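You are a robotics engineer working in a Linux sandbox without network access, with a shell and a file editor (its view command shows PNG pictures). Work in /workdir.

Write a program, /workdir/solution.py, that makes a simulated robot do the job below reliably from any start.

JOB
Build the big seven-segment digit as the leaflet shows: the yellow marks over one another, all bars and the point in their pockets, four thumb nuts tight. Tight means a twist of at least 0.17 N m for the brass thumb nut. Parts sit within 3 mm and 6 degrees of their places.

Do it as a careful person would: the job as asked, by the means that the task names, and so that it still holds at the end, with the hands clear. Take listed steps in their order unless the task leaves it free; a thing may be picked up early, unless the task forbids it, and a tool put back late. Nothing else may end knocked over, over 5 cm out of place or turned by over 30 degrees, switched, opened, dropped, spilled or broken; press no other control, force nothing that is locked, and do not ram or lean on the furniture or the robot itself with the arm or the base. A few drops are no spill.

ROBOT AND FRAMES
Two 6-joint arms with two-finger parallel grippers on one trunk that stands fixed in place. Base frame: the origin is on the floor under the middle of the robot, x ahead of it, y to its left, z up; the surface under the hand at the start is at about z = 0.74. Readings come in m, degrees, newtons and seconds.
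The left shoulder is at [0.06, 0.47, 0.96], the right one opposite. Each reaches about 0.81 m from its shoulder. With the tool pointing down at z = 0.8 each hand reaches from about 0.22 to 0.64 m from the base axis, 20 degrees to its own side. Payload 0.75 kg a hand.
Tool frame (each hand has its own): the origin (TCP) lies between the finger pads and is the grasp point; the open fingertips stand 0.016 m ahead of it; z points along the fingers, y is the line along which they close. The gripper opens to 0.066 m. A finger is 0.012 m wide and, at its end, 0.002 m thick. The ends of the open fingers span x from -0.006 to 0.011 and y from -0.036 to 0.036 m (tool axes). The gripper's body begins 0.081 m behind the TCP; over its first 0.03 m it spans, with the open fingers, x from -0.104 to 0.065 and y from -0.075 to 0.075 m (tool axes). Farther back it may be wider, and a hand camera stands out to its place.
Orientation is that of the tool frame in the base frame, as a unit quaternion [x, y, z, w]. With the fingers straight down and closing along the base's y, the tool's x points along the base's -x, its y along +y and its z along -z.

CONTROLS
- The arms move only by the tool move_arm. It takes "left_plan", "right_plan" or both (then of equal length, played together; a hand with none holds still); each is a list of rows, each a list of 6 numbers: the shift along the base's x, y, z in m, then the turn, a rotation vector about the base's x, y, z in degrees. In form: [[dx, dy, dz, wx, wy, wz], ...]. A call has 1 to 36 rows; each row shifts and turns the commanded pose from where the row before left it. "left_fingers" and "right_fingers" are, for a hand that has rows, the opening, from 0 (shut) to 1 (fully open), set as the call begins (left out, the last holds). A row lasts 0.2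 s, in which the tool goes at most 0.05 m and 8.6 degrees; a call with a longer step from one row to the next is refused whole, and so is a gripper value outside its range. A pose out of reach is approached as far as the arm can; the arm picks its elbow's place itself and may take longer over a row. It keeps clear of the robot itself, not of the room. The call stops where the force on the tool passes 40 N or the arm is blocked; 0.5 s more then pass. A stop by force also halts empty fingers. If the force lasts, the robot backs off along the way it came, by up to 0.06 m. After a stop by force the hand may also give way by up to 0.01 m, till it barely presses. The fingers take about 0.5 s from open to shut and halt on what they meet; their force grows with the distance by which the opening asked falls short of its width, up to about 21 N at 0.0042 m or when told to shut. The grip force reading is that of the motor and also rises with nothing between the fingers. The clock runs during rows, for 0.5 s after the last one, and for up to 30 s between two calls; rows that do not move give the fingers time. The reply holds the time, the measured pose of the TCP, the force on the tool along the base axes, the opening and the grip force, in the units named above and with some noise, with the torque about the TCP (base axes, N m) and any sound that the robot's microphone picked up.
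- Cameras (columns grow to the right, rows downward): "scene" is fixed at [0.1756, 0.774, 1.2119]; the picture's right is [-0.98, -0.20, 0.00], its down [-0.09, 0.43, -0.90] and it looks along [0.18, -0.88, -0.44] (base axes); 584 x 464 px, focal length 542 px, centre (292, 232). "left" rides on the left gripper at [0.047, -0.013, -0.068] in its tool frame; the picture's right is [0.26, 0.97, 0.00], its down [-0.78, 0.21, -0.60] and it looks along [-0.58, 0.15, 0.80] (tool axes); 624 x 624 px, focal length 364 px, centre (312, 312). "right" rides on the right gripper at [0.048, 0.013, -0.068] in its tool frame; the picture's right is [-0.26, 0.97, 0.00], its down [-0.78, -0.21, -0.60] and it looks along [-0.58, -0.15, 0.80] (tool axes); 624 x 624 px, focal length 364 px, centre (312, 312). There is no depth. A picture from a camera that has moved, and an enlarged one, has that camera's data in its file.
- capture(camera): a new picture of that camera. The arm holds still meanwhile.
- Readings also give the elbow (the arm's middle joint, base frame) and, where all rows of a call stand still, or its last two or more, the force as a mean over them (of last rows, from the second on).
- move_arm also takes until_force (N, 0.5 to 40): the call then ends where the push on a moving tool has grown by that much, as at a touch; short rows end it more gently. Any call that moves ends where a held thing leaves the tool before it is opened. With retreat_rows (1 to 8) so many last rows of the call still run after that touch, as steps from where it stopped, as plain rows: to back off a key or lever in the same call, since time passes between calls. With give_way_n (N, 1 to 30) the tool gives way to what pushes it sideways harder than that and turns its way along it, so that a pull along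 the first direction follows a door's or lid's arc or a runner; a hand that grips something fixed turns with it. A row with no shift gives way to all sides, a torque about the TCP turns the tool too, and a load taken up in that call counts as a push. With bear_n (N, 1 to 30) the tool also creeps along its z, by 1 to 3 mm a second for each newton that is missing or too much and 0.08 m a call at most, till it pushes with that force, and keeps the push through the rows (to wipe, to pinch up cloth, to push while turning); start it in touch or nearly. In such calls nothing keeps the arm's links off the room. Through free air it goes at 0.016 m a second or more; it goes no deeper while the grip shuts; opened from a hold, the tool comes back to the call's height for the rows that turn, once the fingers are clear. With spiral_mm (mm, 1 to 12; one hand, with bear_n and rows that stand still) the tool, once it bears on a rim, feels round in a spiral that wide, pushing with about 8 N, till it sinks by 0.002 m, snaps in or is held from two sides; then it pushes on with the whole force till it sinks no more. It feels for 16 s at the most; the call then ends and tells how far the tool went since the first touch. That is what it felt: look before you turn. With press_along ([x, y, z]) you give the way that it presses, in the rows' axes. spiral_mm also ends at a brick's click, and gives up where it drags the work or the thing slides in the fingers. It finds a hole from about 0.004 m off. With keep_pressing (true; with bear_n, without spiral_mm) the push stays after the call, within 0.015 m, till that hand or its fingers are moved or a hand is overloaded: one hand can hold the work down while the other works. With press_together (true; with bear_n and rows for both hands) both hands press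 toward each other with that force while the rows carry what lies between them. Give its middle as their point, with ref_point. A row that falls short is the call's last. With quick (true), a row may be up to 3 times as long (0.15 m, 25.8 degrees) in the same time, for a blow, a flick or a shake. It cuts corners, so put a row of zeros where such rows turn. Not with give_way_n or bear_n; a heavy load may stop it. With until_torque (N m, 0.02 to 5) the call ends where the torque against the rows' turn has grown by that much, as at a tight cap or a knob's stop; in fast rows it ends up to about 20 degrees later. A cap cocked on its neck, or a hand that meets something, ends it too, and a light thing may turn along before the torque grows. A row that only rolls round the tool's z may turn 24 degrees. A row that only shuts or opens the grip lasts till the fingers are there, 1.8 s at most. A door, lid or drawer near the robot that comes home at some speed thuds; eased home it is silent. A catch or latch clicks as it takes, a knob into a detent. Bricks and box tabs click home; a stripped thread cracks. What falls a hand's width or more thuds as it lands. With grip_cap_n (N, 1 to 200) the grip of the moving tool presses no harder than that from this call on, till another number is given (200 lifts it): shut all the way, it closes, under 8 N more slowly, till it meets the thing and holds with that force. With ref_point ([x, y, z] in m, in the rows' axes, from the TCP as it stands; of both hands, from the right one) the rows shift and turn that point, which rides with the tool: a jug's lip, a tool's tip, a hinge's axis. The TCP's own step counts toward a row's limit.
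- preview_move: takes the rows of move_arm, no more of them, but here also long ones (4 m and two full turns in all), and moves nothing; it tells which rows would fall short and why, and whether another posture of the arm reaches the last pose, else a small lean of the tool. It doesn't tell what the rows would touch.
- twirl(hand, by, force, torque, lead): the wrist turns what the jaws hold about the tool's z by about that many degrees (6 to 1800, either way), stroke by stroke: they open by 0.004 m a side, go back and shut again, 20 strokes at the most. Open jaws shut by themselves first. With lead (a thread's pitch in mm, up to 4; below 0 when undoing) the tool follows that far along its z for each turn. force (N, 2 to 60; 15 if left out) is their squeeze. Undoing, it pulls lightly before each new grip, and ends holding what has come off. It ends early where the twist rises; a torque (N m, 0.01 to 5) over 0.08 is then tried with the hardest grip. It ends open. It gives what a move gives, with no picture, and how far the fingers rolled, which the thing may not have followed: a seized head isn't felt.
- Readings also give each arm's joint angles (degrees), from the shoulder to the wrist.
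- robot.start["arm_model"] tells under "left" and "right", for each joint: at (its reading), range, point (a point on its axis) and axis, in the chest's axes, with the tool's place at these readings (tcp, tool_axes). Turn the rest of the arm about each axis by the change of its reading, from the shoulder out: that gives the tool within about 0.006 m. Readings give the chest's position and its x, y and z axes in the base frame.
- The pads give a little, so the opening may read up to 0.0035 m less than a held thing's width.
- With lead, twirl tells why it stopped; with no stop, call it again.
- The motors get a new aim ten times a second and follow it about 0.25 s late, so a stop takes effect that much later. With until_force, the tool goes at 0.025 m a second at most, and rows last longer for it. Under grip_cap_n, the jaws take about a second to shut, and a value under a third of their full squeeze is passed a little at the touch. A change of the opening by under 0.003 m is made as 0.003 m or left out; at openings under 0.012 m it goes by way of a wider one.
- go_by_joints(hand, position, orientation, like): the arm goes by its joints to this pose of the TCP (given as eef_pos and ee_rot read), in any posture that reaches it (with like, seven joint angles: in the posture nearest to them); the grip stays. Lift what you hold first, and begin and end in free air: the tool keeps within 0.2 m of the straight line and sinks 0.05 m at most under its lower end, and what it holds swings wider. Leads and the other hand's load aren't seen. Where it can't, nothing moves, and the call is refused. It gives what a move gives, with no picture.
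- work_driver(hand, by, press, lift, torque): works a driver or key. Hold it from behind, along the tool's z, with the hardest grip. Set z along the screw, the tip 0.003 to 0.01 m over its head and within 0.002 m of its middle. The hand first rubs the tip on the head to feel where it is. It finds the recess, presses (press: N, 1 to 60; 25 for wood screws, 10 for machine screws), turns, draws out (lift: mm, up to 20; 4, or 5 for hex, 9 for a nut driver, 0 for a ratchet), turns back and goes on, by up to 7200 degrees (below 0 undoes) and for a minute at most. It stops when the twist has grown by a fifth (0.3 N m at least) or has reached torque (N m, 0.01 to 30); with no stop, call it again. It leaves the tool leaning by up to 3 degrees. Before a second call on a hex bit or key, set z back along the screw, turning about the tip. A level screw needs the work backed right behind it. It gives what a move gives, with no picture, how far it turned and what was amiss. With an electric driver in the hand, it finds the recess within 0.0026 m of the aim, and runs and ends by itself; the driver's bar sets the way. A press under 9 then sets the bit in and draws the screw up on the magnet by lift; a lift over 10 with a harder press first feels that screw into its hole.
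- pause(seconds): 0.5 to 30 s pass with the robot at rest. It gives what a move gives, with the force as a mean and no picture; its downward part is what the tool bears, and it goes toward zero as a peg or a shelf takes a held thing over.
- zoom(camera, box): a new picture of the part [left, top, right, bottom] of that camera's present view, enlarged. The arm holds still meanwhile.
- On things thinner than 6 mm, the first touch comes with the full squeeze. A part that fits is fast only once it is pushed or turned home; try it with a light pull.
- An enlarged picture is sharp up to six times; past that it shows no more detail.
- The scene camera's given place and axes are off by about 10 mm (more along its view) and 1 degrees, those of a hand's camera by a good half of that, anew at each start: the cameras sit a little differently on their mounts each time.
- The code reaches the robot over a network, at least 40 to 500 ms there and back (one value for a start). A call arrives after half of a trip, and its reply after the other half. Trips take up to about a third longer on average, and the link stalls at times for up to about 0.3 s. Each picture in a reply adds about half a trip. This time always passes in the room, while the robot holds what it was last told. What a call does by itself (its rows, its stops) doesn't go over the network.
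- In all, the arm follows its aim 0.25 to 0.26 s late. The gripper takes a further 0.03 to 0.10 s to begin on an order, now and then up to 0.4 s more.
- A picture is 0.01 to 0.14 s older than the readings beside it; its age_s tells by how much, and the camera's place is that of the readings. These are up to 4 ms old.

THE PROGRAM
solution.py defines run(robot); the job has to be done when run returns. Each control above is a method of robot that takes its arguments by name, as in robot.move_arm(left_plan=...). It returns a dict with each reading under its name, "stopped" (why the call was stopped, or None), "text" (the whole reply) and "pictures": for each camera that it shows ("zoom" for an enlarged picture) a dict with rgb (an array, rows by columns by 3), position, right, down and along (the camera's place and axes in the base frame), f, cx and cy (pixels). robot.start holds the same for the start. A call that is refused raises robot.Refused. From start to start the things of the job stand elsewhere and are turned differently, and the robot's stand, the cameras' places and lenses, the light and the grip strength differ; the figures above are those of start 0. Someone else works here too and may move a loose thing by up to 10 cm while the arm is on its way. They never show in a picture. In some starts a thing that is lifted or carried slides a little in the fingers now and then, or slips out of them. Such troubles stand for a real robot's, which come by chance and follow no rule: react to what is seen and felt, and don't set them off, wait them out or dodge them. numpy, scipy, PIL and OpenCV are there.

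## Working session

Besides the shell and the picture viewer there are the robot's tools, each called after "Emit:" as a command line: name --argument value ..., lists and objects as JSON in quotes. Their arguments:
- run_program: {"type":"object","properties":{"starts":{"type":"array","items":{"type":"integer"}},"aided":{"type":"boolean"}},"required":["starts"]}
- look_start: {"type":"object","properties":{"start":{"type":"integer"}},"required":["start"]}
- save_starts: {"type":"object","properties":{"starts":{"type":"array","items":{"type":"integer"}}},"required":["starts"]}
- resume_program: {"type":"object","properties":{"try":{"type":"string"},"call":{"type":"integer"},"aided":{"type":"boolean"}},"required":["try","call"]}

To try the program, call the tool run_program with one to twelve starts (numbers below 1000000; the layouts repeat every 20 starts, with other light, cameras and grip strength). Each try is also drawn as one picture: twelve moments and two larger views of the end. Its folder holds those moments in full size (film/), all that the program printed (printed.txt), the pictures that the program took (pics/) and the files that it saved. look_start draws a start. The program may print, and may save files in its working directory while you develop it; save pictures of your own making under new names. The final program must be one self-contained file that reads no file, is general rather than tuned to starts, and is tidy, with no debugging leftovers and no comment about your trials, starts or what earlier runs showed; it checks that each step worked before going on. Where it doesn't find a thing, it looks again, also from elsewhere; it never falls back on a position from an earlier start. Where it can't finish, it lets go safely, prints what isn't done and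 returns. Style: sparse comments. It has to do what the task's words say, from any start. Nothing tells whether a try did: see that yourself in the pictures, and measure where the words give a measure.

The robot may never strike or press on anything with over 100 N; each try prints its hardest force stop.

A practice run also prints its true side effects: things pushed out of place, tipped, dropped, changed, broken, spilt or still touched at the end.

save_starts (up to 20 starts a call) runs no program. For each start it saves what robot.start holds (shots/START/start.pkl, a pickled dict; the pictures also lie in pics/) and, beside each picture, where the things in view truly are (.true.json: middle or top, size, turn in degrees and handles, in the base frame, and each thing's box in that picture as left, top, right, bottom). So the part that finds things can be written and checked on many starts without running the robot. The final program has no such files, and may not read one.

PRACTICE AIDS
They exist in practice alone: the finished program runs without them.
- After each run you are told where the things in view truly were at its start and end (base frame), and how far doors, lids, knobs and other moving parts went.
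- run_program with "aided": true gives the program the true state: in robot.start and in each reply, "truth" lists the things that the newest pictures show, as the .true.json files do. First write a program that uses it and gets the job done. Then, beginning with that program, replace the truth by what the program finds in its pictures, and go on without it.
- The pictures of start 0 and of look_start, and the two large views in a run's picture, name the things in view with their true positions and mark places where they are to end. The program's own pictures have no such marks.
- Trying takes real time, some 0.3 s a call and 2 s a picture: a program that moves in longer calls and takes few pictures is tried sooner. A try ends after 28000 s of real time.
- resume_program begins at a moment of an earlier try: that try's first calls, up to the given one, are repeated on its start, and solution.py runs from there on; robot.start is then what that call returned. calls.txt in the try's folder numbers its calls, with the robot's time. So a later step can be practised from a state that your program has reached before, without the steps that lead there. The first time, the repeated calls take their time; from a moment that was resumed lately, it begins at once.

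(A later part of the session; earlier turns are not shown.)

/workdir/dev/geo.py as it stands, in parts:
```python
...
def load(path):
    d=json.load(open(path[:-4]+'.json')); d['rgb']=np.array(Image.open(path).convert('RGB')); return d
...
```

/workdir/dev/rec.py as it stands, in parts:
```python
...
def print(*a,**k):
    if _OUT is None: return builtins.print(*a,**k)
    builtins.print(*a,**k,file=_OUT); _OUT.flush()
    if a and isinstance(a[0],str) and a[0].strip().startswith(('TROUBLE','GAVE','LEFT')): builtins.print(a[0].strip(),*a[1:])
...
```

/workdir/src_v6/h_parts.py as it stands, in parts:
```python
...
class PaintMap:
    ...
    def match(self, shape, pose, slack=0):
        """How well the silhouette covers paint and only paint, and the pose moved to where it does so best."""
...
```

View /workdir/view/a.jpg

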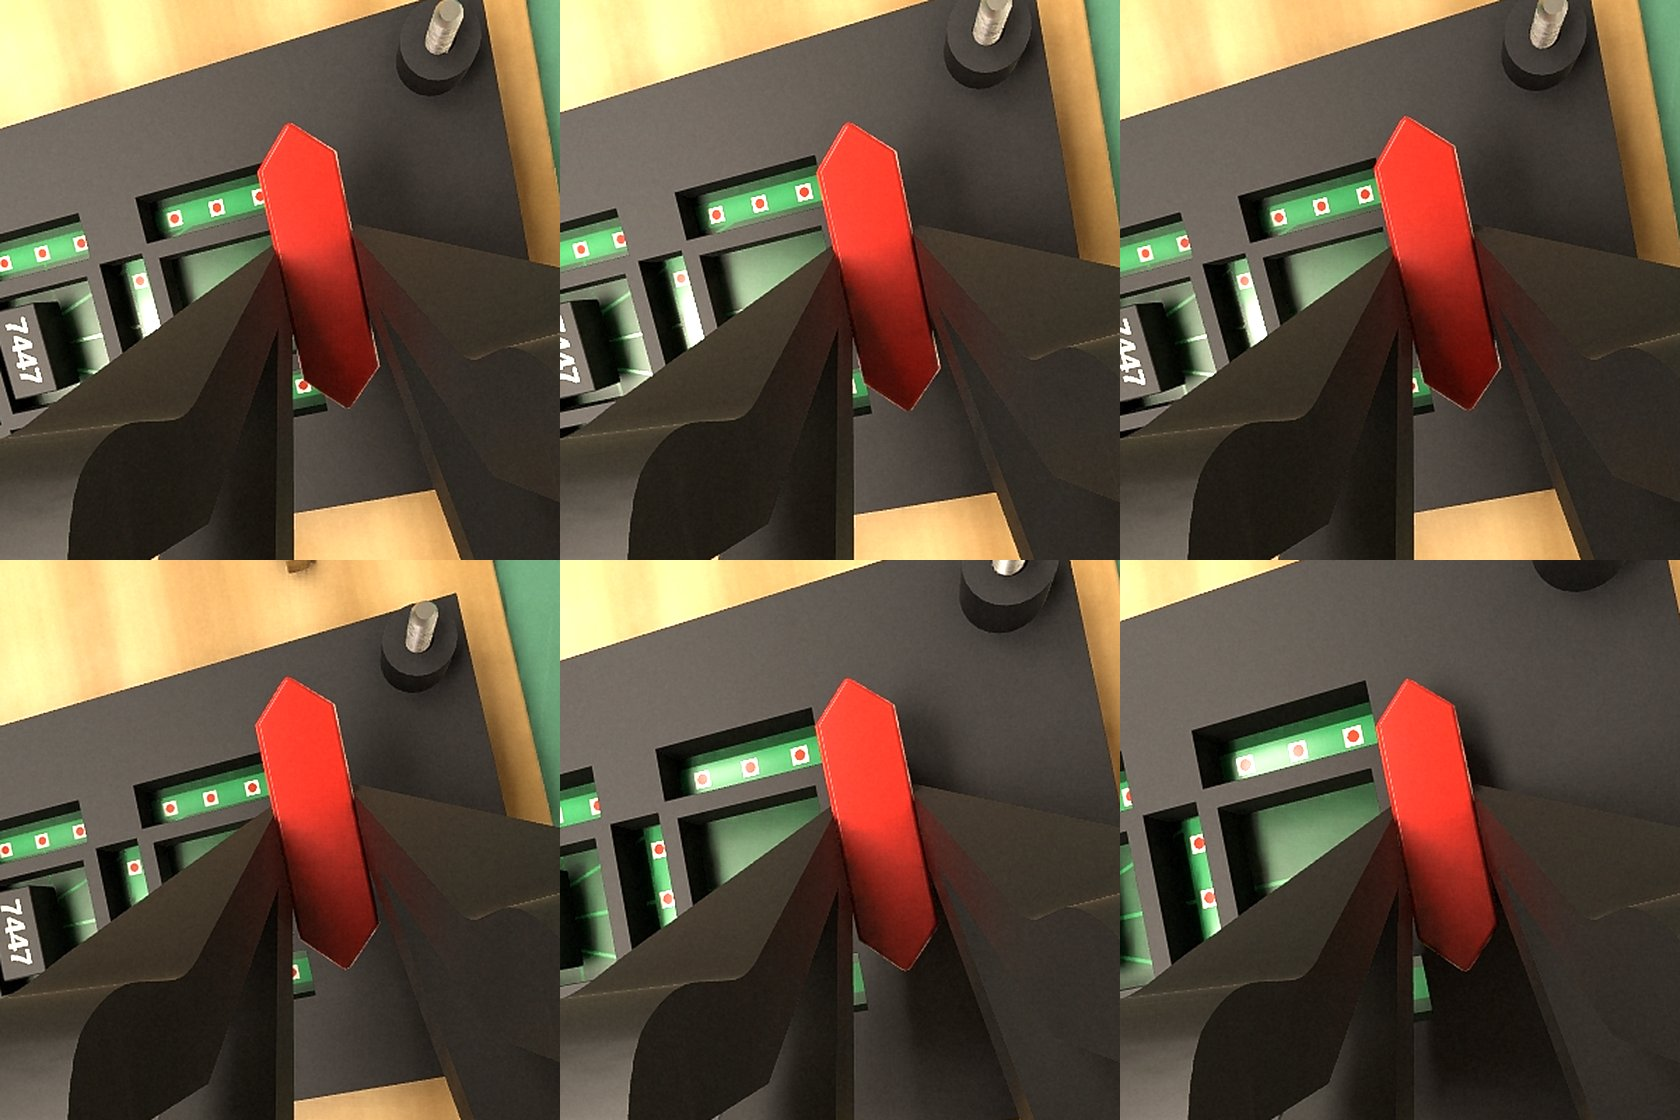

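```bash
cd /workdir/dev && cat > t_hunt.py <<'E'
import sys,pickle,glob,numpy as np
np.set_printoptions(suppress=True,linewidth=220,precision=2)
for d in sorted(glob.glob('/workdir/runs/03[79]_*')+glob.glob('/workdir/runs/040_*')+glob.glob('/workdir/runs/033_*')):
    try: L=pickle.load(open(d+'/log.pkl','rb'))
    except Exception: continue
    runs=[];cur=[]
    for i,(n,k,r) in enumerate(L):
        if r.get('phase') in('sink','touch') and (not cur or L[cur[-1]][2]['phase']==r['phase']): cur.append(i)
        else:
            if cur: runs.append(cur)
            cur=[i] if r.get('phase') in('sink','touch') else []
    ln=np.array([len(c) for c in runs])
    print(d[-12:],len(L),'sinks',len(ln),'mean %.1f'%ln.mean(),[(c[0],len(c),L[c[0]][2]['side'][0]) for c in runs if len(c)>15][:6])
E
python3 t_hunt.py
```

```text
033_start301 1188 sinks 105 mean 5.0 [(270, 25, 'l'), (310, 28, 'l')]
033_start302 1123 sinks 102 mean 4.5 []
033_start303 769 sinks 0 mean nan []
033_start304 1524 sinks 104 mean 5.1 []
033_start305 1227 sinks 97 mean 5.4 []
033_start307 1261 sinks 90 mean 5.5 [(782, 28, 'r')]
033_start308 1076 sinks 91 mean 4.8 []
033_start310 1394 sinks 93 mean 6.0 []
033_start312 1454 sinks 117 mean 5.3 []
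033_start315 1467 sinks 134 mean 5.0 []
033_start317 1337 sinks 96 mean 5.6 []
033_start319 1409 sinks 110 mean 5.3 []
037_start503 1396 sinks 102 mean 5.2 [(174, 16, 'r')]
037_start504 1251 sinks 81 mean 5.4 []
037_start506 1675 sinks 122 mean 6.1 [(1126, 25, 'l'), (1242, 45, 'l'), (1291, 28, 'l'), (1338, 18, 'l'), (1361, 37, 'l')]
037_start507 1194 sinks 81 mean 5.7 []
037_start509 1173 sinks 81 mean 5.5 []
037_start511 1333 sinks 123 mean 4.9 []
037_start512 1405 sinks 96 mean 5.5 []
037_start513 1091 sinks 82 mean 5.2 []
037_start514 1325 sinks 96 mean 5.2 []
037_start516 2084 sinks 307 mean 2.9 []
037_start517 1318 sinks 89 mean 5.5 []
037_start518 1373 sinks 135 mean 4.4 []
039_start612 1355 sinks 96 mean 5.2 []
039_start613 1123 sinks 80 mean 5.3 []
039_start614 1352 sinks 87 mean 5.3 []
039_start615 1461 sinks 111 mean 4.9 []
039_start616 1163 sinks 80 mean 5.4 []
039_start617 1280 sinks 84 mean 5.7 []
039_start618 1123 sinks 74 mean 5.6 [(133, 19, 'l')]
039_start619 1243 sinks 90 mean 5.4 []
039_start623 1268 sinks 81 mean 5.3 []
039_start624 1329 sinks 89 mean 5.4 []
039_start626 1359 sinks 97 mean 5.4 [(171, 17, 'r')]
039_start630 1447 sinks 93 mean 5.7 []
040_start603 1293 sinks 85 mean 5.5 []
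040_start604 1336 sinks 81 mean 5.6 []
040_start607 1265 sinks 83 mean 5.2 []
040_start614 1443 sinks 90 mean 5.1 []
040_start626 2205 sinks 254 mean 4.6 [(416, 23, 'r'), (462, 17, 'r'), (481, 25, 'r'), (540, 26, 'r')]
040_start703 1372 sinks 103 mean 5.1 []
040_start710 1609 sinks 91 mean 6.1 [(268, 16, 'l')]
040_start712 1278 sinks 85 mean 5.4 []
040_start715 1546 sinks 122 mean 5.0 [(1200, 33, 'l')]
040_start716 1296 sinks 94 mean 5.0 []
040_start717 1360 sinks 102 mean 5.1 []
040_start719 1457 sinks 120 mean 5.1 [(140, 16, 'r')]/workdir/dev/t_hunt.py:13: RuntimeWarning: Mean of empty slice.
  print(d[-12:],len(L),'sinks',len(ln),'mean %.1f'%ln.mean(),[(c[0],len(c),L[c[0]][2]['side'][0]) for c in runs if len(c)>15][:6])
numpy/_core/_methods.py:144: RuntimeWarning: invalid value encountered in scalar divide
  ret = ret.dtype.type(ret / rcount)
```

```bash
cd /workdir/dev && cat > t_hunt2.py <<'E'
import sys,pickle,numpy as np
np.set_printoptions(suppress=True,linewidth=220,precision=2)
L=pickle.load(open(f'/workdir/runs/{sys.argv[1]}/log.pkl','rb')); a,b=int(sys.argv[2]),int(sys.argv[3])
f=lambda v,p=1:' '.join(f'{x:5.{p}f}' for x in v)
print('q',np.degrees(L[a][2]['q']).round(0))
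for i in range(a,b):
    r,p=L[i][2],L[i-1][2]
    if 'c' not in r or 'c' not in p: continue
    print(i,r.get('phase','')[:1],f(r['err']*np.repeat([1e3,57.3],3)) if 'err' in r else '','| ask',f(np.degrees(r['c']+r['sag']-p['q'])[:5],2),'| did',f(np.degrees(r['q']-p['q'])[:5],2),'F',r[r['side']+'_force'][2])
E
python3 t_hunt2.py 037_start506 1243 1262; python3 t_hunt2.py 033_start301 271 288;  python3 t_hunt2.py 040_start715 1201 1216
```

```text
q [58. 52. 48.  2. 58. -1.]
1244 s  -0.9   0.4 -18.7  -0.2  -0.3   0.1 | ask  0.00 -0.00  1.90  0.21 -2.00 | did -0.01  0.02  0.67  0.07 -1.15 F -0.6
1245 s   0.6   0.5 -10.4  -0.7  -0.9   0.3 | ask  0.00  1.23 -0.00  0.17 -0.12 | did  0.01  1.08 -0.70  0.38  0.41 F -0.4
1246 s  -0.8   1.4  -8.5  -0.3  -0.5   0.2 | ask  0.00 -1.30  2.12 -0.19 -1.82 | did  0.00 -0.03  0.60 -0.18 -1.19 F -1.3
1247 s  -1.7   2.2 -12.1  -0.2  -0.3   0.4 | ask  0.00  0.00  0.00 -0.04  0.38 | did -0.01  0.01 -0.71 -0.10  0.60 F -0.2
1248 s  -1.5   1.9  -9.5  -0.1  -0.3   0.4 | ask  0.00 -1.55  2.15  0.09 -0.95 | did -0.03 -0.05  0.62  0.11 -0.69 F -1.4
1249 s  -0.9   1.8 -11.5  -0.3  -0.4   0.6 | ask  0.00 -0.73  0.00  0.06  0.69 | did  0.02 -0.02 -0.41  0.06  0.67 F -1.7
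1250 s  -1.7   2.2  -9.7  -0.0  -0.3   0.2 | ask  0.00 -1.46  2.00 -0.04 -1.04 | did -0.01  0.02  0.42 -0.07 -0.78 F -1.9
1251 s  -0.8   1.7 -10.3  -0.3  -0.4   0.3 | ask  0.00 -0.74 -0.00  0.04  0.79 | did  0.04 -0.03 -0.14 -0.00  0.47 F -1.7
1252 s  -1.8   1.8 -13.9  -0.3  -0.4   0.1 | ask  0.00 -0.71  0.00 -0.08  0.51 | did -0.02 -0.01 -0.69 -0.17  0.72 F -1.4
1253 s  -1.5   1.9 -10.0  -0.1  -0.4   0.1 | ask  0.00 -1.56  2.19  0.17 -1.07 | did  0.00  0.01  0.80  0.10 -1.00 F -1.9
1254 s  -1.4   2.4 -13.5  -0.1  -0.5   0.1 | ask  0.00 -0.72  0.00  0.05  0.67 | did  0.01  0.00 -0.71  0.07  0.80 F -1.6
1255 s  -1.4   2.5 -10.3   0.1  -0.3   0.2 | ask  0.00 -1.56  2.16 -0.03 -0.95 | did -0.01 -0.06  0.80  0.06 -1.03 F -1.3
1256 s  -1.2   1.6 -12.3  -0.3  -0.4   0.3 | ask  0.00 -0.75  0.00 -0.07  0.82 | did -0.01 -0.01 -0.46 -0.09  0.86 F -1.7
1257 s  -1.2   2.8 -15.3  -0.1  -0.4   0.5 | ask  0.00 -0.71  0.00  0.04  0.55 | did  0.02 -0.01 -0.50  0.13  0.38 F -0.9
1258 s  -1.1   2.1 -13.2  -0.2  -0.5   0.2 | ask  0.00 -1.59  2.20 -0.15 -0.92 | did -0.01 -0.00  0.38 -0.08 -0.30 F -0.7
1259 s  -0.8   1.1 -10.4  -0.2  -0.4   0.1 | ask  0.00 -1.48  2.00 -0.03 -0.93 | did  0.00 -0.12  0.80 -0.09 -0.69 F -1.6
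1260 s  -2.3   3.3 -15.9   0.1  -0.1   0.4 | ask  0.00  0.00  0.00  0.03  0.33 | did -0.03  0.02 -1.01  0.06  0.57 F -0.3
1261 s  -2.0   3.5 -14.2   0.2  -0.1   0.5 | ask  0.00 -1.57  2.08  0.06 -0.51 | did  0.01  0.01  0.34  0.10 -0.45 F -1.3
q [  46.   49.   74.   61.   71. -116.]
271 s  -1.1  -0.7 -51.3   0.5  -0.5   0.1 | ask  0.00  0.87 -0.00  0.80  0.09 | did -0.03  0.11 -0.01  0.52 -0.01 F 1.5
272 s  -1.8  -0.6 -49.2   0.1  -0.1  -0.1 | ask  0.58  0.87  0.00 -0.44 -0.56 | did  0.09  0.06 -0.01 -0.39 -0.47 F 1.7
273 s  -1.5  -0.7 -48.5   0.3  -0.3  -0.0 | ask  0.00  0.84 -0.00  0.53  0.38 | did -0.06  0.19 -0.02  0.29  0.18 F 0.9
274 s  -1.3  -0.8 -48.7   0.5  -0.6   0.0 | ask  0.00  0.80 -0.00  0.45  0.28 | did -0.08  0.09  0.00  0.29  0.22 F 2.0
275 s  -1.1  -0.9 -47.1  -0.1  -0.5  -0.2 | ask  0.64 -0.00 -0.00 -0.65 -0.55 | did  0.14 -0.00  0.05 -0.39 -0.36 F 0.5
276 s  -1.4  -0.8 -47.5   0.3  -0.3  -0.0 | ask  0.00  0.79 -0.00  0.46  0.20 | did -0.06  0.00  0.01  0.18  0.09 F 0.5
277 s  -1.1  -1.0 -47.9   0.6  -0.8   0.0 | ask  0.00  0.80 -0.00  0.47  0.24 | did -0.13  0.14 -0.02  0.40  0.36 F 2.6
278 s  -1.4  -0.6 -45.7   0.1  -0.5  -0.2 | ask  0.62  0.00  0.00 -0.52 -0.57 | did  0.16  0.09 -0.07 -0.40 -0.51 F -1.5
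279 s  -1.0  -0.8 -45.7   0.4  -0.4   0.1 | ask  0.00  0.79 -0.00  0.40  0.29 | did -0.03  0.05 -0.00  0.10  0.20 F 1.5
280 s  -0.9  -0.9 -45.3   0.6  -0.8   0.0 | ask  0.00  0.77 -0.00  0.40  0.15 | did -0.11  0.20 -0.02  0.41  0.22 F 1.9
281 s  -1.2  -0.6 -45.2   0.3  -0.0   0.1 | ask  0.66 -0.96  0.00 -0.85 -0.53 | did  0.21 -0.31  0.14 -0.62 -0.58 F -2.8
282 s  -1.2  -0.7 -45.0   0.5  -0.3  -0.2 | ask  0.00  0.78 -0.00  0.40  0.21 | did -0.09 -0.03  0.32  0.46 -0.15 F 1.0
283 s  -1.1  -0.6 -44.9   0.7  -0.4  -0.2 | ask  0.00  0.78 -0.00  0.40  0.21 | did -0.05  0.08  0.01  0.23  0.10 F 1.1
284 s  -1.1  -0.6 -44.1   0.2  -0.2  -0.4 | ask  0.60 -0.88  0.00 -0.67 -0.37 | did  0.14 -0.09  0.03 -0.41 -0.35 F -2.5
285 s  -0.9  -0.8 -44.2   0.4  -0.2  -0.2 | ask  0.00  0.77 -0.00  0.37  0.20 | did -0.05  0.06 -0.02  0.11  0.18 F 1.2
286 s  -0.9  -0.8 -44.3   0.5  -0.7  -0.4 | ask  0.00  0.77 -0.00  0.40  0.13 | did -0.11  0.11  0.01  0.37  0.20 F 0.8
287 s  -1.2  -0.5 -43.8   0.3  -0.2  -0.4 | ask  0.62 -0.90  0.00 -0.71 -0.46 | did  0.13 -0.11  0.01 -0.37 -0.39 F -2.8
q [57. 50. 53. -5. 66. 13.]
1202 s  -0.8  -0.5 -10.1  -0.9  -0.3  -0.5 | ask  0.00  1.09 -0.00  0.01 -0.62 | did  0.01  0.91 -0.47 -0.30 -0.28 F 0.1
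1203 s  -0.8   0.8 -13.0  -0.7  -0.4  -0.6 | ask  0.00  0.00  0.00  0.28 -0.04 | did  0.01  0.04 -0.64  0.19  0.52 F -0.9
1204 s  -1.1   1.5  -8.6  -0.2  -0.1  -0.3 | ask  0.00 -1.34  2.18  0.04 -1.63 | did -0.00 -0.11  1.16  0.01 -1.63 F -1.6
1205 s  -0.9   1.6  -9.6  -0.3  -0.3  -0.4 | ask  0.00  0.00  0.00  0.04  0.43 | did -0.01  0.06 -0.33  0.10  0.38 F 0.1
1206 s  -1.1   0.6 -10.5  -0.6  -0.3  -0.6 | ask  0.00  0.00  0.00 -0.02  0.44 | did  0.00  0.01 -0.26 -0.21  0.55 F -0.1
1207 s  -0.7   1.9 -12.9  -0.4  -0.4  -0.7 | ask  0.00  0.00  0.00  0.17  0.23 | did  0.03  0.02 -0.49  0.21  0.39 F 0.0
1208 s  -1.3   1.3  -9.0  -0.3  -0.2  -0.4 | ask  0.00 -1.49  2.05 -0.16 -1.14 | did -0.05 -0.06  0.93 -0.11 -1.13 F -1.5
1209 s  -0.4   1.4  -9.3  -0.4  -0.3  -0.3 | ask  0.00  0.00 -0.00  0.11  0.42 | did  0.03  0.04 -0.16  0.13  0.28 F -0.7
1210 s  -1.3   1.7 -10.5  -0.3  -0.2  -0.5 | ask  0.00  0.00  0.00 -0.11  0.33 | did -0.01 -0.01 -0.21 -0.14  0.11 F -0.4
1211 s  -1.7   2.8 -13.6  -0.1  -0.2  -0.6 | ask  0.00  0.00  0.00  0.06  0.50 | did -0.01  0.02 -0.62  0.10  0.48 F 0.1
1212 s  -0.7   1.1  -9.3  -0.4  -0.2  -0.2 | ask  0.00 -1.56  2.12 -0.04 -0.84 | did  0.01 -0.12  1.04 -0.07 -0.76 F -1.8
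1213 s  -0.5   1.7  -9.7  -0.2  -0.2  -0.3 | ask  0.00  0.00  0.00 -0.01  0.30 | did  0.01  0.02 -0.10  0.10 -0.00 F -0.8
1214 s  -2.2   2.6 -13.0  -0.1   0.0  -0.6 | ask  0.00  0.00  0.00 -0.13  0.42 | did -0.01  0.00 -0.61 -0.21  0.38 F 0.8
1215 s  -0.1   1.3 -13.5  -0.6  -0.6  -0.7 | ask  0.00 -0.72 -0.00  0.15  0.89 | did  0.01  0.08 -0.37  0.30  1.03 F -1.5
```

```bash
cd /workdir/dev && cat > t_hunt3.py <<'E'
import sys,pickle,glob,numpy as np
np.set_printoptions(suppress=True,linewidth=220,precision=2)
PLAY=np.array([.27,.64,.36])
def groups(d):
    L=pickle.load(open(d+'/log.pkl','rb')); G=[];cur=[]
    for i in range(2,len(L)):
        r,p=L[i][2],L[i-1][2]
        if p.get('phase')=='sink' and 'c' in r and r['side']==p['side']:
            mv=np.degrees(r['q']-p['q'])[:3]; res=np.degrees(r['q']-r['c']-r['sag'])[:3]
            cur.append((i,r['side'][0],np.degrees(r['q']),np.where(abs(mv)>.12,res+PLAY*np.sign(mv),np.nan),np.sign(mv)))
        elif cur: G.append(cur); cur=[]
    return G
if len(sys.argv)>1:
    for g in groups('/workdir/runs/'+sys.argv[1]):
        if g[0][1]==sys.argv[2] and len(g)>2: print(g[0][0],len(g),g[-1][2].round().astype(int),np.nanmean([x[3] for x in g],0))
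else:
    A=np.array([np.r_[x[2],x[3],x[4]] for d in sorted(glob.glob('/workdir/runs/03[379]_*')+glob.glob('/workdir/runs/040_*')) for g in groups(d) for x in g])
    for lo,hi in ((26,45),(45,50),(50,55),(55,60),(60,70),(70,80),(80,100),(100,170)):
        B=A[(A[:,2]>=lo)&(A[:,2]<hi)]; s=''
        for j in range(3):
            for sg in (1,-1):
                v=B[(B[:,9+j]==sg),6+j]; v=v[np.isfinite(v)]
                s+=f' J{j+1}{"+-"[sg<0]} {v.mean():5.2f}/{v.std():.2f}({len(v):4d})' if len(v) else ' '*21
        print(lo,hi,s)
E
python3 -W ignore t_hunt3.py; python3 -W ignore t_hunt3.py 037_start506 l;  python3 -W ignore t_hunt3.py 033_start301 l
```

```text
26 45  J1+  0.02/0.08(  20) J1-  0.02/0.08(  47) J2+ -0.04/0.24( 342) J2-  0.44/0.44(   5) J3+  0.49/0.41( 155) J3- -0.19/0.63( 117)
45 50  J1+  0.02/0.11(  43) J1- -0.03/0.09(  46) J2+ -0.05/0.22( 935) J2-  0.27/0.69(  35) J3+  0.27/0.63( 512) J3- -0.52/0.57( 269)
50 55  J1+ -0.03/0.08(  34) J1- -0.00/0.10(  50) J2+ -0.05/0.17(1689) J2-  0.04/0.57(  33) J3+  0.32/0.46( 717) J3- -0.53/0.38( 190)
55 60  J1+  0.00/0.08(  23) J1- -0.02/0.08(  38) J2+ -0.07/0.15(1028) J2-  0.12/0.41(  22) J3+  0.31/0.35( 412) J3- -0.36/0.41(  52)
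60 70  J1+ -0.01/0.12(  26) J1-  0.02/0.12(  57) J2+ -0.08/0.16(1402) J2- -0.29/0.63(  27) J3+  0.26/0.33( 510) J3- -0.09/0.61(  87)
70 80  J1+ -0.06/0.12(  51) J1- -0.03/0.14(  67) J2+ -0.05/0.16(1153) J2- -0.28/0.75(  26) J3+  0.15/0.28( 265) J3- -0.37/0.39(  59)
80 100  J1+  0.00/0.07(  58) J1- -0.00/0.09(  33) J2+ -0.01/0.11(2051) J2- -0.11/0.23(   8) J3+  0.11/0.25( 407) J3- -0.19/0.35(  20)
100 170  J1+  0.04/0.16(  82) J1- -0.06/0.12(  52) J2+  0.08/0.12(2056) J2- -0.17/0.13(   2) J3+  0.09/0.17( 539) J3- -0.12/0.28(   7)
65 8 [ 20  39 100  66  26 -94] [  nan -0.03   nan]
77 5 [40 52 57  6 33 -7] [  nan -0.12 -0.39]
84 3 [40 53 57  7 32 -8] [  nan -0.12   nan]
118 6 [40 52 58  6 32 -7] [  nan -0.06  0.05]
127 4 [40 53 58  7 31 -7] [  nan -0.05   nan]
161 7 [ 26  55  56   1  70 -91] [  nan -0.05  0.13]
171 7 [  45   49   66    1   66 -132] [ 0.03 -0.13  0.39]
243 7 [23 47 72  0 62 86] [ 0.05 -0.08  0.37]
254 5 [  53   51   51    0   80 -154] [  nan -0.15  0.54]
262 3 [  53   52   52    0   78 -154] [  nan -0.04   nan]
282 8 [ 25  46  78 -22  69 128] [  nan -0.12   nan]
294 7 [58 52 52  1 55  0] [  nan -0.06 -0.08]
302 5 [58 53 52  1 54  0] [  nan -0.19  0.54]
329 7 [ 33  40  89  29  43 105] [  nan -0.07  0.17]
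340 4 [ 46  56  45  18  66 133] [  nan  0.18 -0.17]
346 3 [ 46  56  48  19  62 132] [ nan 0.03 0.7 ]
664 8 [ 30  48  82 -48  54 111] [  nan -0.12   nan]
676 6 [ 43  54  53 -13  38  25] [ nan 0.02 0.07]
704 9 [ 50  61  46 -43  48  72] [ 0.04 -0.21  0.38]
845 7 [ 25  30 107   0  44 -32] [  nan  0.02 -0.  ]
855 5 [48 42 82  1 57 20] [ 0.01  0.02 -0.07]
1087 8 [  23   31  105   -8   40 -130] [ 0.34  0.12 -0.11]
1099 4 [  56   50   54   -8   76 -104] [  nan  0.34 -0.68]
1127 25 [ 53  54  50   0  77 152] [  nan  0.62 -1.05]
1232 7 [ 23  37 100 -20  60 143] [  nan -0.05   nan]
1243 45 [58 54 49  2 57 -1] [  nan  0.43 -1.02]
1292 28 [57 54 49  3 57 -2] [  nan  0.51 -0.89]
1339 18 [58 54 49  2 57 -1] [ 0.01  0.79 -0.97]
1362 37 [58 54 48  2 57 -1] [ 0.03  0.57 -1.01]
64 6 [  27   34   99   -7   45 -116] [0.03 0.03 0.1 ]
74 6 [ 42  48  57   6  69 147] [  nan -0.04  0.04]
82 5 [ 42  49  57   6  68 147] [  nan -0.12   nan]
111 6 [  27   26  120   26   51 -141] [  nan  0.17 -0.19]
121 7 [50 54 48 -1 56  9] [  nan  0.14 -0.52]
129 5 [50 56 48 -1 55  9] [  nan -0.02  0.54]
152 5 [  9  19 132   2  31 101] [-0.06  0.4   0.2 ]
161 5 [ 59  31  89   2  61 -58] [  nan  0.11 -0.01]
184 6 [ 37  27 134 -49  47 -23] [ nan 0.12 0.07]
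194 5 [  46   48   74   60   71 -115] [  nan -0.07   nan]
219 3 [  46   48   73   60   71 -115] [ 0.19 -0.04   nan]
239 3 [  46   49   72   60   72 -115] [0.11  nan  nan]
251 4 [  46   48   74   61   71 -114] [  nan -0.02  0.65]
266 3 [  46   48   74   60   72 -114] [  nan -0.11   nan]
271 25 [  46   49   74   61   70 -116] [-0.27  0.03  0.59]
305 3 [  46   50   74   62   70 -116] [nan nan nan]
311 28 [  46   49   75   62   69 -116] [-0.23  0.05  0.5 ]
369 8 [ 45  30 104   2  47 -43] [  nan -0.02  0.04]
381 4 [ 56  45  63   2  74 -31] [ nan 0.1  0.47]
707 6 [ 36  21 125 -10  34 -91] [-0.03  0.15  0.02]
731 7 [ 19  32 104  -8  42  74] [ nan 0.   0.05]
742 6 [ 41  51  51   7  73 -47] [  nan -0.03  0.36]
760 6 [ 43  57  43   2  81 152] [  nan -0.11  0.34]
838 6 [ 43  16 141 -45  32 132] [ nan 0.25 0.  ]
848 9 [50 55 47 -1 58  8] [  nan  0.02 -0.11]
969 6 [ 11  23 120   2  37 -92] [-0.03  0.13  0.11]
979 6 [ 59  32  87   2  62 -72] [ nan 0.08  nan]
995 5 [ 59  32  89   2  60 152] [  nan -0.04  0.19]
1070 7 [ 35  33 101   2  47 -22] [  nan -0.   -0.05]
1081 4 [ 64  49  55   2  78 -67] [-0.07  0.12 -0.18]
1097 5 [ 64  49  58   2  73 152] [ nan 0.02 0.19]
```

```bash
cd /workdir/dev && cat > t_hunt4.py <<'E'
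import sys,pickle,numpy as np,re
np.set_printoptions(suppress=True,linewidth=220,precision=2)
L=pickle.load(open(f'/workdir/runs/{sys.argv[1]}/log.pkl','rb')); a,b=int(sys.argv[2]),int(sys.argv[3])
f=lambda v,p=1:' '.join(f'{x:5.{p}f}' for x in v)
for i in range(a,b):
    n,k,r=L[i]
    if 'c' not in r or r['side'][0]!=sys.argv[4]: continue
    t=r['text']; extra=[l for l in t.split('\n') if not re.match(r'(time|left_|right_|chest)',l)]
    print(i,len(k[r['side']+'_plan']),r.get('phase','')[:1],'q',f(np.degrees(r['q']),0),'| res',f(np.degrees(r['q']-r['c']-r['sag']),1),'F',r[r['side']+'_force'],str(extra)[:140] if extra else '')
E
python3 t_hunt4.py 037_start506 855 1092 l | awk 'NR<4 || NR%4==0 || /\[.[A-Za-z]/' | tail -42; python3 t_hunt4.py 033_start301 196 258 l | awk 'NR%2==0 || /\[.[A-Za-z]/'
```

```text
855 2 s q    48    40    81     1    60    20 | res   0.3  -0.7  -0.0  -0.0  -0.1  -0.5 F [-0.3, 0.7, 0.9] ["left joints allow a turn about the tool's z of: [190.0, -150.0]"]
856 2 s q    48    41    82     1    59    20 | res  -0.1  -0.5  -0.4  -0.0   0.3  -0.4 F [-0.5, 0.0, 1.6] ["left joints allow a turn about the tool's z of: [190.0, -150.0]"]
857 2 s q    48    42    82     1    58    20 | res   0.0  -0.7   0.1  -0.2  -0.1  -0.0 F [-1.0, 1.6, 0.7] ["left joints allow a turn about the tool's z of: [190.0, -150.0]"]
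858 2 s q    48    42    82     1    58    20 | res  -0.0  -0.6   0.0   0.1   0.1  -0.3 F [-2.3, 1.3, 1.2] ["left joints allow a turn about the tool's z of: [190.0, -150.0]"]
859 2 t q    48    42    82     1    57    20 | res   0.0  -0.6  -0.0   0.0   0.1  -0.2 F [-1.0, 1.1, 0.6] ["left joints allow a turn about the tool's z of: [190.0, -150.0]"]
860 2 t q    48    42    82     1    57    20 | res  -0.0  -0.7   0.0   0.0  -0.1  -0.2 F [-1.3, 1.1, 0.3] ["left joints allow a turn about the tool's z of: [190.0, -150.0]"]
862 2  q    48    43    82     1    57    20 | res  -0.0   0.0  -0.1   0.0   0.1   0.0 F [0.2, -1.1, -0.5] ["left joints allow a turn about the tool's z of: [190.0, -150.0]"]
863 8  q    48    38    81     1    63    20 | res   0.0   0.9   0.6   0.0  -0.2  -0.1 F [0.9, 0.9, -2.4] ["left joints allow a turn about the tool's z of: [190.0, -150.0]"]
864 2  q    48    38    81     1    63    20 | res   0.0  -0.0   0.0   0.1  -0.2  -0.0 F [1.0, -0.8, 0.7] ["left joints allow a turn about the tool's z of: [190.0, -150.0]"]
865 10  q    42    38    79    11    68    70 | res   0.1   0.0   0.0  -0.1   0.2  -0.5 F [-3.8, 2.5, -0.9] ["left joints allow a turn about the tool's z of: [240.0, -100.0]"]
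867 36  q    14   -16   119     3    78    22 | res   0.5   0.7  -0.6  -0.0  -0.1   0.5 F [2.9, -2.1, 1.8] ["left joints allow a turn about the tool's z of: [190.0, -150.0]"]
868 11  q     6   -32   131     1    81     8 | res   0.2   0.5  -0.4   0.3  -0.2   0.2 F [2.9, -1.1, 1.2] ["left joints allow a turn about the tool's z of: [180.0, -160.0]"]
894 32  q    36    12   102    27    57    74 | res  -0.3  -0.6   0.7   0.3  -0.2  -0.3 F [-3.0, 3.1, -1.3] ["left joints allow a turn about the tool's z of: [250.0, -100.0]"]
896 9  q    39    30    97    25    49   100 | res  -0.2  -0.6   0.5   0.2  -0.2  -0.1 F [-3.1, 3.5, 1.8] ["left joints allow a turn about the tool's z of: [270.0, -70.0]"]
898 36  q     8   -28   129     2    80    13 | res   0.2   0.6  -0.4   0.4  -0.2   0.3 F [2.0, 0.2, 0.3] ["left joints allow a turn about the tool's z of: [180.0, -160.0]"]
899 3  q     6   -32   131     1    82     9 | res   0.4   0.7  -0.5   0.4  -0.1   0.6 F [3.0, -1.0, 1.3] ["left joints allow a turn about the tool's z of: [180.0, -160.0]"]
1082 29  q     8    25   106    27    51    83 | res  -0.2  -0.5   0.3   0.1   0.0  -0.4 F [-3.8, 1.1, 0.9] ["left joints allow a turn about the tool's z of: [250.0, -90.0]"]
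1084 36  q    23    25   104    -6    47  -133 | res  -0.0   0.8   0.2  -0.3  -0.2   1.1 F [1.5, -0.5, -2.0] ["left joints allow a turn about the tool's z of: [40.0, -310.0]"]
1086 2 s q    23    25   104    -7    47  -133 | res   0.0  -0.0  -0.0  -0.4  -0.2   0.4 F [-0.3, 0.7, -0.6] ["left joints allow a turn about the tool's z of: [40.0, -300.0]"]
1087 3 s q    23    27   104    -7    45  -132 | res   0.4  -0.5  -0.6  -0.6   0.0   0.9 F [1.1, -0.2, 0.7] ["left joints allow a turn about the tool's z of: [40.0, -300.0]"]
1088 2 s q    23    28   105    -8    42  -131 | res   0.2  -0.7  -0.4  -0.6  -0.1   0.9 F [0.9, 0.5, 1.9] ["left joints allow a turn about the tool's z of: [40.0, -300.0]"]
1089 2 s q    23    30   105    -8    41  -131 | res   0.5  -0.5  -0.0  -0.3  -0.2   0.7 F [-2.2, 0.7, 0.9] ["left joints allow a turn about the tool's z of: [40.0, -300.0]"]
1090 2 s q    23    31   105    -9    40  -130 | res   0.1  -0.5   0.0  -0.3  -0.1   0.7 F [-1.6, 1.6, 0.4] ["left joints allow a turn about the tool's z of: [40.0, -300.0]"]
1091 2 s q    23    31   105    -9    40  -129 | res   0.1  -0.5  -0.0  -0.2   0.2   1.0 F [-1.0, 1.0, 1.0] ["left joints allow a turn about the tool's z of: [40.0, -300.0]"]
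196 2 s q    46    48    74    60    71  -114 | res   0.0  -0.8   0.0  -0.1  -0.1  -0.4 F [-0.9, 1.1, 1.6] ["left joints allow a turn about the tool's z of: [60.0, -290.0]"]
197 2 s q    46    48    74    60    71  -114 | res  -0.0  -0.8   0.0  -0.1  -0.2  -0.2 F [0.9, -1.1, 1.3] ["left joints allow a turn about the tool's z of: [60.0, -290.0]"]
198 2 t q    46    48    74    60    71  -115 | res   0.0  -0.7  -0.0  -0.1  -0.0  -0.3 F [0.8, 0.4, 1.2] ["left joints allow a turn about the tool's z of: [60.0, -290.0]"]
199 2 t q    46    48    74    61    70  -115 | res  -0.0  -1.0   0.0   0.3   0.1  -0.7 F [-0.1, 1.9, 5.0] ["left joints allow a turn about the tool's z of: [60.0, -290.0]"]
200 2 t q    46    48    74    61    71  -115 | res  -0.1  -1.1  -0.0   0.5   0.2  -0.4 F [-0.9, 1.3, 5.1] ["left joints allow a turn about the tool's z of: [60.0, -290.0]"]
201 2 h q    46    48    74    61    71  -115 | res  -0.0  -1.2  -0.1   0.2   0.2  -0.2 F [-3.0, 4.6, 7.0] ["left joints allow a turn about the tool's z of: [60.0, -290.0]"]
202 2 s q    46    48    74    61    71  -115 | res   0.0   0.7  -0.0   0.1   0.1  -0.3 F [1.4, -0.5, -2.3] ["left joints allow a turn about the tool's z of: [60.0, -290.0]"]
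203 2 t q    46    48    74    61    71  -115 | res   0.0   0.0  -0.0  -0.0  -0.1  -0.3 F [1.6, -1.3, -1.2] ["left joints allow a turn about the tool's z of: [60.0, -290.0]"]
204 2 t q    46    48    74    61    71  -115 | res  -0.1  -1.1   0.0   0.1   0.2  -0.3 F [-1.3, 1.7, 3.7] ["left joints allow a turn about the tool's z of: [60.0, -290.0]"]
205 2 t q    46    49    74    62    71  -116 | res  -0.1  -1.1  -0.0   0.5   0.3  -0.5 F [-1.7, 2.4, 3.5] ["left joints allow a turn about the tool's z of: [60.0, -290.0]"]
206 2 t q    46    49    74    62    71  -116 | res  -0.1  -1.2  -0.1   0.5   0.2  -0.5 F [-2.5, 1.6, 5.3] ["left joints allow a turn about the tool's z of: [60.0, -290.0]"]
207 2 h q    46    49    74    62    72  -116 | res  -0.1  -1.2  -0.1   0.5   0.3  -0.3 F [-1.8, 2.4, 6.3] ["left joints allow a turn about the tool's z of: [60.0, -290.0]"]
208 2 s q    46    48    74    61    72  -115 | res  -0.4   0.9  -0.0   0.2   0.2  -0.5 F [3.1, -3.4, -3.3] ["left joints allow a turn about the tool's z of: [60.0, -290.0]"]
209 2 t q    46    48    74    61    71  -115 | res   0.1  -0.7  -0.0   0.0  -0.0  -0.5 F [-1.3, 1.3, 0.4] ["left joints allow a turn about the tool's z of: [60.0, -290.0]"]
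210 2 t q    46    49    74    62    71  -116 | res  -0.0  -1.0   0.0   0.3   0.3  -0.2 F [-2.8, 4.0, 4.9] ["left joints allow a turn about the tool's z of: [60.0, -290.0]"]
211 2 h q    46    49    74    62    71  -116 | res  -0.1  -1.0  -0.1   0.5   0.5  -0.3 F [-3.4, 4.8, 6.5] ["left joints allow a turn about the tool's z of: [60.0, -290.0]"]
212 2 s q    46    49    73    61    72  -115 | res  -0.0   1.0  -0.1   0.0   0.0  -0.3 F [2.1, -0.6, -1.9] ["left joints allow a turn about the tool's z of: [60.0, -290.0]"]
213 2 t q    46    49    73    61    72  -115 | res  -0.0   0.7  -0.0   0.2  -0.0  -0.4 F [2.8, -2.8, -2.5] ["left joints allow a turn about the tool's z of: [60.0, -290.0]"]
214 2 t q    46    49    74    61    72  -116 | res  -0.0  -1.0   0.0   0.2   0.3  -0.5 F [-2.0, 2.1, 3.9] ["left joints allow a turn about the tool's z of: [60.0, -290.0]"]
215 2 t q    46    49    73    61    71  -116 | res  -0.0  -1.1  -0.0   0.3   0.2  -0.5 F [0.1, 0.7, 3.6] ["left joints allow a turn about the tool's z of: [60.0, -290.0]"]
216 2 t q    46    49    73    61    72  -116 | res  -0.0  -1.2  -0.1   0.4   0.2  -0.3 F [-2.3, 4.0, 5.0] ["left joints allow a turn about the tool's z of: [60.0, -290.0]"]
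217 2 h q    46    49    73    62    72  -116 | res  -0.1  -1.2  -0.2   0.4   0.4  -0.1 F [-3.3, 3.5, 6.7] ["left joints allow a turn about the tool's z of: [60.0, -290.0]"]
218 2 s q    46    49    73    61    72  -116 | res  -0.0   0.7   0.0   0.3  -0.1  -0.6 F [4.2, -4.2, -2.6] ["left joints allow a turn about the tool's z of: [60.0, -290.0]"]
219 2 s q    46    48    73    60    72  -115 | res  -0.1   0.6   0.1  -0.0  -0.0  -0.1 F [3.3, -4.1, -2.4] ["left joints allow a turn about the tool's z of: [60.0, -290.0]"]
220 2 s q    46    48    73    60    72  -115 | res  -0.0   0.8  -0.0   0.1   0.2  -0.6 F [2.3, -2.8, -2.0] ["left joints allow a turn about the tool's z of: [60.0, -290.0]"]
221 2 t q    46    48    73    60    71  -115 | res   0.0  -0.0   0.1   0.1  -0.2  -0.4 F [2.5, -2.0, -1.5] ["left joints allow a turn about the tool's z of: [60.0, -290.0]"]
222 2 t q    46    48    73    60    71  -115 | res  -0.0  -1.0  -0.0   0.0   0.3  -0.2 F [-2.5, 4.5, 5.1] ["left joints allow a turn about the tool's z of: [60.0, -290.0]"]
223 2 t q    46    49    73    60    72  -115 | res  -0.1  -0.9  -0.4   0.2   0.7   0.0 F [-3.7, 5.7, 5.2] ["left joints allow a turn about the tool's z of: [60.0, -290.0]"]
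224 2 h q    46    49    73    61    72  -115 | res  -0.1  -1.0  -0.3   0.4   0.7  -0.0 F [-3.3, 4.4, 6.6] ["left joints allow a turn about the tool's z of: [60.0, -290.0]"]
225 2 s q    46    49    73    60    72  -115 | res   0.0   0.7   0.0   0.1  -0.2  -0.3 F [3.8, -3.1, -2.6] ["left joints allow a turn about the tool's z of: [60.0, -290.0]"]
226 2 t q    46    49    73    60    72  -114 | res   0.0   0.7   0.0  -0.0  -0.0  -0.4 F [1.8, -2.2, -2.1] ["left joints allow a turn about the tool's z of: [60.0, -290.0]"]
227 2 t q    46    49    73    60    72  -115 | res  -0.1  -1.0  -0.0   0.1   0.3  -0.4 F [-1.5, 1.9, 4.1] ["left joints allow a turn about the tool's z of: [60.0, -290.0]"]
228 2 t q    46    49    73    61    72  -115 | res  -0.0  -1.1  -0.0   0.3   0.2  -0.4 F [0.3, 0.7, 4.5] ["left joints allow a turn about the tool's z of: [60.0, -290.0]"]
229 2 h q    46    49    72    61    72  -115 | res  -0.1  -1.0  -0.2   0.5   0.5  -0.3 F [-3.1, 4.3, 6.6] ["left joints allow a turn about the tool's z of: [60.0, -290.0]"]
230 2 s q    46    49    72    60    72  -115 | res  -0.0   0.8  -0.0   0.0  -0.2  -0.6 F [3.4, -3.8, -2.5] ["left joints allow a turn about the tool's z of: [60.0, -290.0]"]
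231 2 s q    46    49    72    60    73  -115 | res   0.0  -0.0  -0.0   0.0   0.2  -0.1 F [-3.2, 2.3, 0.1] ["left joints allow a turn about the tool's z of: [60.0, -290.0]"]
232 2 t q    46    49    72    60    73  -115 | res   0.0   0.0   0.0  -0.0  -0.1  -0.5 F [2.5, -1.4, -1.1] ["left joints allow a turn about the tool's z of: [60.0, -290.0]"]
233 2 t q    46    49    72    60    73  -115 | res  -0.0  -1.1   0.0   0.1   0.1  -0.2 F [-1.0, 0.5, 3.6] ["left joints allow a turn about the tool's z of: [60.0, -290.0]"]
234 2 t q    46    49    72    60    73  -115 | res  -0.0  -1.2   0.0   0.1   0.1  -0.2 F [-0.8, 0.0, 4.9] ["left joints allow a turn about the tool's z of: [60.0, -290.0]"]
235 2 t q    46    49    72    61    73  -116 | res  -0.1  -1.1  -0.1   0.5   0.4  -0.5 F [-2.2, 3.2, 5.7] ["left joints allow a turn about the tool's z of: [60.0, -290.0]"]
236 2 t q    46    49    72    61    73  -116 | res  -0.0  -1.4   0.1   0.3   0.1  -0.6 F [1.9, 1.1, 5.9] ["left joints allow a turn about the tool's z of: [60.0, -290.0]"]
237 2 h q    46    49    72    61    73  -116 | res  -0.1  -1.4   0.0   0.5   0.2  -0.6 F [-1.6, 3.3, 6.7] ["left joints allow a turn about the tool's z of: [60.0, -290.0]"]
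238 2 s q    46    49    72    60    73  -116 | res   0.0   0.8  -0.0  -0.2  -0.2  -0.4 F [3.2, -2.8, -2.9] ["left joints allow a turn about the tool's z of: [60.0, -290.0]"]
239 2 s q    46    49    72    60    72  -115 | res  -0.2   0.8   0.0  -0.0   0.2  -0.2 F [0.1, -0.4, -2.7] ["left joints allow a turn about the tool's z of: [60.0, -290.0]"]
240 2 s q    46    49    72    60    72  -114 | res   0.0   0.7  -0.0   0.1  -0.1  -0.3 F [4.0, -4.1, -2.7] ["left joints allow a turn about the tool's z of: [60.0, -290.0]"]
241 2 t q    46    49    72    60    72  -115 | res   0.0  -0.0  -0.0  -0.1  -0.0  -0.4 F [1.7, 0.1, -0.7] ["left joints allow a turn about the tool's z of: [60.0, -290.0]"]
242 2 t q    46    49    72    60    72  -115 | res  -0.0  -1.1   0.0   0.2   0.1  -0.3 F [-1.4, 1.5, 4.0] ["left joints allow a turn about the tool's z of: [60.0, -290.0]"]
243 2 t q    46    49    72    60    72  -115 | res  -0.1  -1.1   0.0   0.4   0.2  -0.4 F [-2.3, 2.8, 5.9] ["left joints allow a turn about the tool's z of: [60.0, -290.0]"]
244 2 t q    46    49    72    61    72  -115 | res  -0.1  -1.2  -0.0   0.4   0.2  -0.5 F [-0.8, 0.4, 5.9] ["left joints allow a turn about the tool's z of: [60.0, -290.0]"]
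245 2 t q    46    49    72    61    72  -115 | res  -0.1  -1.3   0.0   0.4   0.2  -0.4 F [-2.4, 2.9, 5.3] ["left joints allow a turn about the tool's z of: [60.0, -290.0]"]
246 2 h q    46    49    72    61    72  -116 | res  -0.0  -1.4  -0.1   0.4   0.2  -0.5 F [-2.0, 3.5, 5.7] ["left joints allow a turn about the tool's z of: [60.0, -290.0]"]
247 2  q    46    49    72    60    72  -115 | res  -0.0   0.6  -0.1   0.0  -0.1  -0.6 F [2.4, -3.4, -2.4] ["left joints allow a turn about the tool's z of: [60.0, -290.0]"]
248 4  q    46    47    72    60    74  -113 | res   0.0   0.9   0.3   0.0  -0.1  -0.1 F [0.8, -0.6, -2.8] ["left joints allow a turn about the tool's z of: [60.0, -280.0]"]
249 3  q    46    46    74    60    73  -113 | res   0.1   0.9  -0.6  -0.3   0.4   0.1 F [3.7, -4.9, -2.6] ["left joints allow a turn about the tool's z of: [60.0, -280.0]"]
251 3 s q    46    47    74    60    72  -114 | res   0.0  -0.7   0.3  -0.2   0.1  -0.3 F [-3.1, 4.6, 1.8] ["left joints allow a turn about the tool's z of: [60.0, -280.0]"]
252 2 s q    46    47    74    60    72  -114 | res  -0.0   0.0  -0.0  -0.2   0.3  -0.1 F [-0.9, 0.9, -0.2] ["left joints allow a turn about the tool's z of: [60.0, -280.0]"]
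253 2 s q    46    48    74    61    71  -114 | res  -0.0  -0.7  -0.0  -0.2  -0.1  -0.1 F [-1.5, 2.1, 0.6] ["left joints allow a turn about the tool's z of: [60.0, -290.0]"]
254 2 t q    46    48    74    61    71  -114 | res   0.0  -0.6   0.0  -0.1  -0.2  -0.3 F [1.3, -1.0, 0.3] ["left joints allow a turn about the tool's z of: [60.0, -290.0]"]
255 2 t q    46    48    74    61    71  -115 | res  -0.1  -1.0  -0.0   0.2   0.3  -0.2 F [-1.5, 3.3, 5.2] ["left joints allow a turn about the tool's z of: [60.0, -290.0]"]
256 2 t q    46    49    74    62    71  -116 | res  -0.1  -1.0  -0.1   0.5   0.2  -0.5 F [-0.2, 1.8, 3.8] ["left joints allow a turn about the tool's z of: [60.0, -290.0]"]
257 2 t q    46    49    74    62    71  -116 | res  -0.0  -1.2   0.0   0.4  -0.0  -0.6 F [0.9, 1.0, 3.9] ["left joints allow a turn about the tool's z of: [60.0, -290.0]"]
```

```bash
cd /workdir/dev && python3 - <<'E'
import pickle,numpy as np,glob
np.set_printoptions(suppress=True,linewidth=220,precision=2)
L=pickle.load(open('/workdir/runs/037_start506/log.pkl','rb'))
print([(i,L[i][0]) for i in range(1078,1087)])
print(L[1084][2]['text'][:700]); P=np.array(L[1084][1]['left_plan']); print(P[[0,1,10,20,33,34,35]]*[1e3,1e3,1e3,1,1,1], L[1084][2]['time']-L[1083][2]['time'])
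# any unusual text lines over all logs
import re,collections
C=collections.Counter()
for d in glob.glob('/workdir/runs/03[379]_*')+glob.glob('/workdir/runs/04[01]_*'):
    try: L=pickle.load(open(d+'/log.pkl','rb'))
    except Exception: continue
    for n,k,r in L[1:]:
        for l in r['text'].split('\n'):
            C[(n,re.sub(r'[-\d.]+','#',l)[:110])]+=1
for (n,l),c in C.most_common():
    if not re.match(r'(time|left_|right_|chest)',l) and n in('move_arm','go_by_joints'): print(c,n,l)
E
```

```text
[(1078, 'move_arm'), (1079, 'capture'), (1080, 'move_arm'), (1081, 'move_arm'), (1082, 'move_arm'), (1083, 'zoom'), (1084, 'move_arm'), (1085, 'zoom'), (1086, 'move_arm')]
time: 2166.5
left_eef_pos: [0.4653, 0.3173, 0.8219]
left_ee_rot: [0.984, 0.171, 0.058, -0.011]
left_force: [1.5, -0.5, -2.0]
left_torque: [-0.04, 0.04, 0.08]
left_gripper_width: 0.0661
left_grasp_force: 0.0
left_joint angles: [22.8, 24.9, 0.0, 103.5, -6.5, 46.7, -133.3]
left_elbow: [0.226, 0.4, 1.2071]
right_eef_pos: [0.2458, -0.4508, 0.9989]
right_ee_rot: [-0.022, 1.0, 0.011, -0.009]
right_force: [1.1, 0.4, 1.4]
right_torque: [0.03, -0.05, -0.01]
right_gripper_width: 0.0399
right_grasp_force: 0.0
right_joint angles: [4.4, -31.5, 0.0, 130.7, 1.4, 81.8, 1.7]
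right_elbow: [-0.046, -0.4781, 1.2469]
left joints allow a turn about the tool's z of: [40.0, -310.0]
chest position: [0.0002, 0.0002, 0Traceback (most recent call last):
  File "<stdin>", line 5, in <module>
KeyError: 'time'
```

```bash
cd /workdir/dev && python3 - <<'E'
import pickle,numpy as np,glob
np.set_printoptions(suppress=True,linewidth=220,precision=2)
L=pickle.load(open('/workdir/runs/037_start506/log.pkl','rb'))
P=np.array(L[1084][1]['left_plan']); print(P[[0,1,10,20,33,34,35]]*[1e3,1e3,1e3,1,1,1], L[1084][2]['time']-L[1082][2]['time'])
import re,collections
C=collections.Counter(); ex={}
for d in glob.glob('/workdir/runs/03[379]_*')+glob.glob('/workdir/runs/04[01]_*'):
    try: L=pickle.load(open(d+'/log.pkl','rb'))
    except Exception: continue
    for i,(n,k,r) in enumerate(L[1:]):
        for l in r['text'].split('\n'):
            key=(n,re.sub(r'[-\d.]+','#',l)[:110]); C[key]+=1; ex[key]=(d[-12:],i+1)
for (n,l),c in C.most_common():
    if not re.match(r'(time|left_|right_|chest)',l) and n in('move_arm','go_by_joints'): print(c,n,l,ex[n,l])
E
```

```text
[[-0.5  -0.7  -0.3   0.74 -2.46 -6.82]
 [-0.4  -0.7  -0.4   0.72 -2.39 -6.85]
 [-0.1  -0.6   0.    0.74 -1.78 -7.04]
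 [ 0.3  -0.8   0.3   0.95 -1.13 -7.15]
 [ 0.7  -1.2   0.8   1.46 -0.41 -7.15]
 [ 0.6  -1.2   0.8   1.51 -0.37 -7.14]
 [ 0.   -0.    0.   -0.   -0.   -0.  ]] 8.400000000000091
32845 move_arm right joints allow a turn about the tool's z of: [#, #] ('040_start712', 1277)
25263 move_arm left joints allow a turn about the tool's z of: [#, #] ('040_start712', 1165)
10 move_arm stopped in row # (left hand): the held thing left the tool; the commanded pose is now the measured one ('041_start735', 429)
4 move_arm stopped in row # (right hand): the held thing left the tool; the commanded pose is now the measured one ('040_start715', 1001)
```

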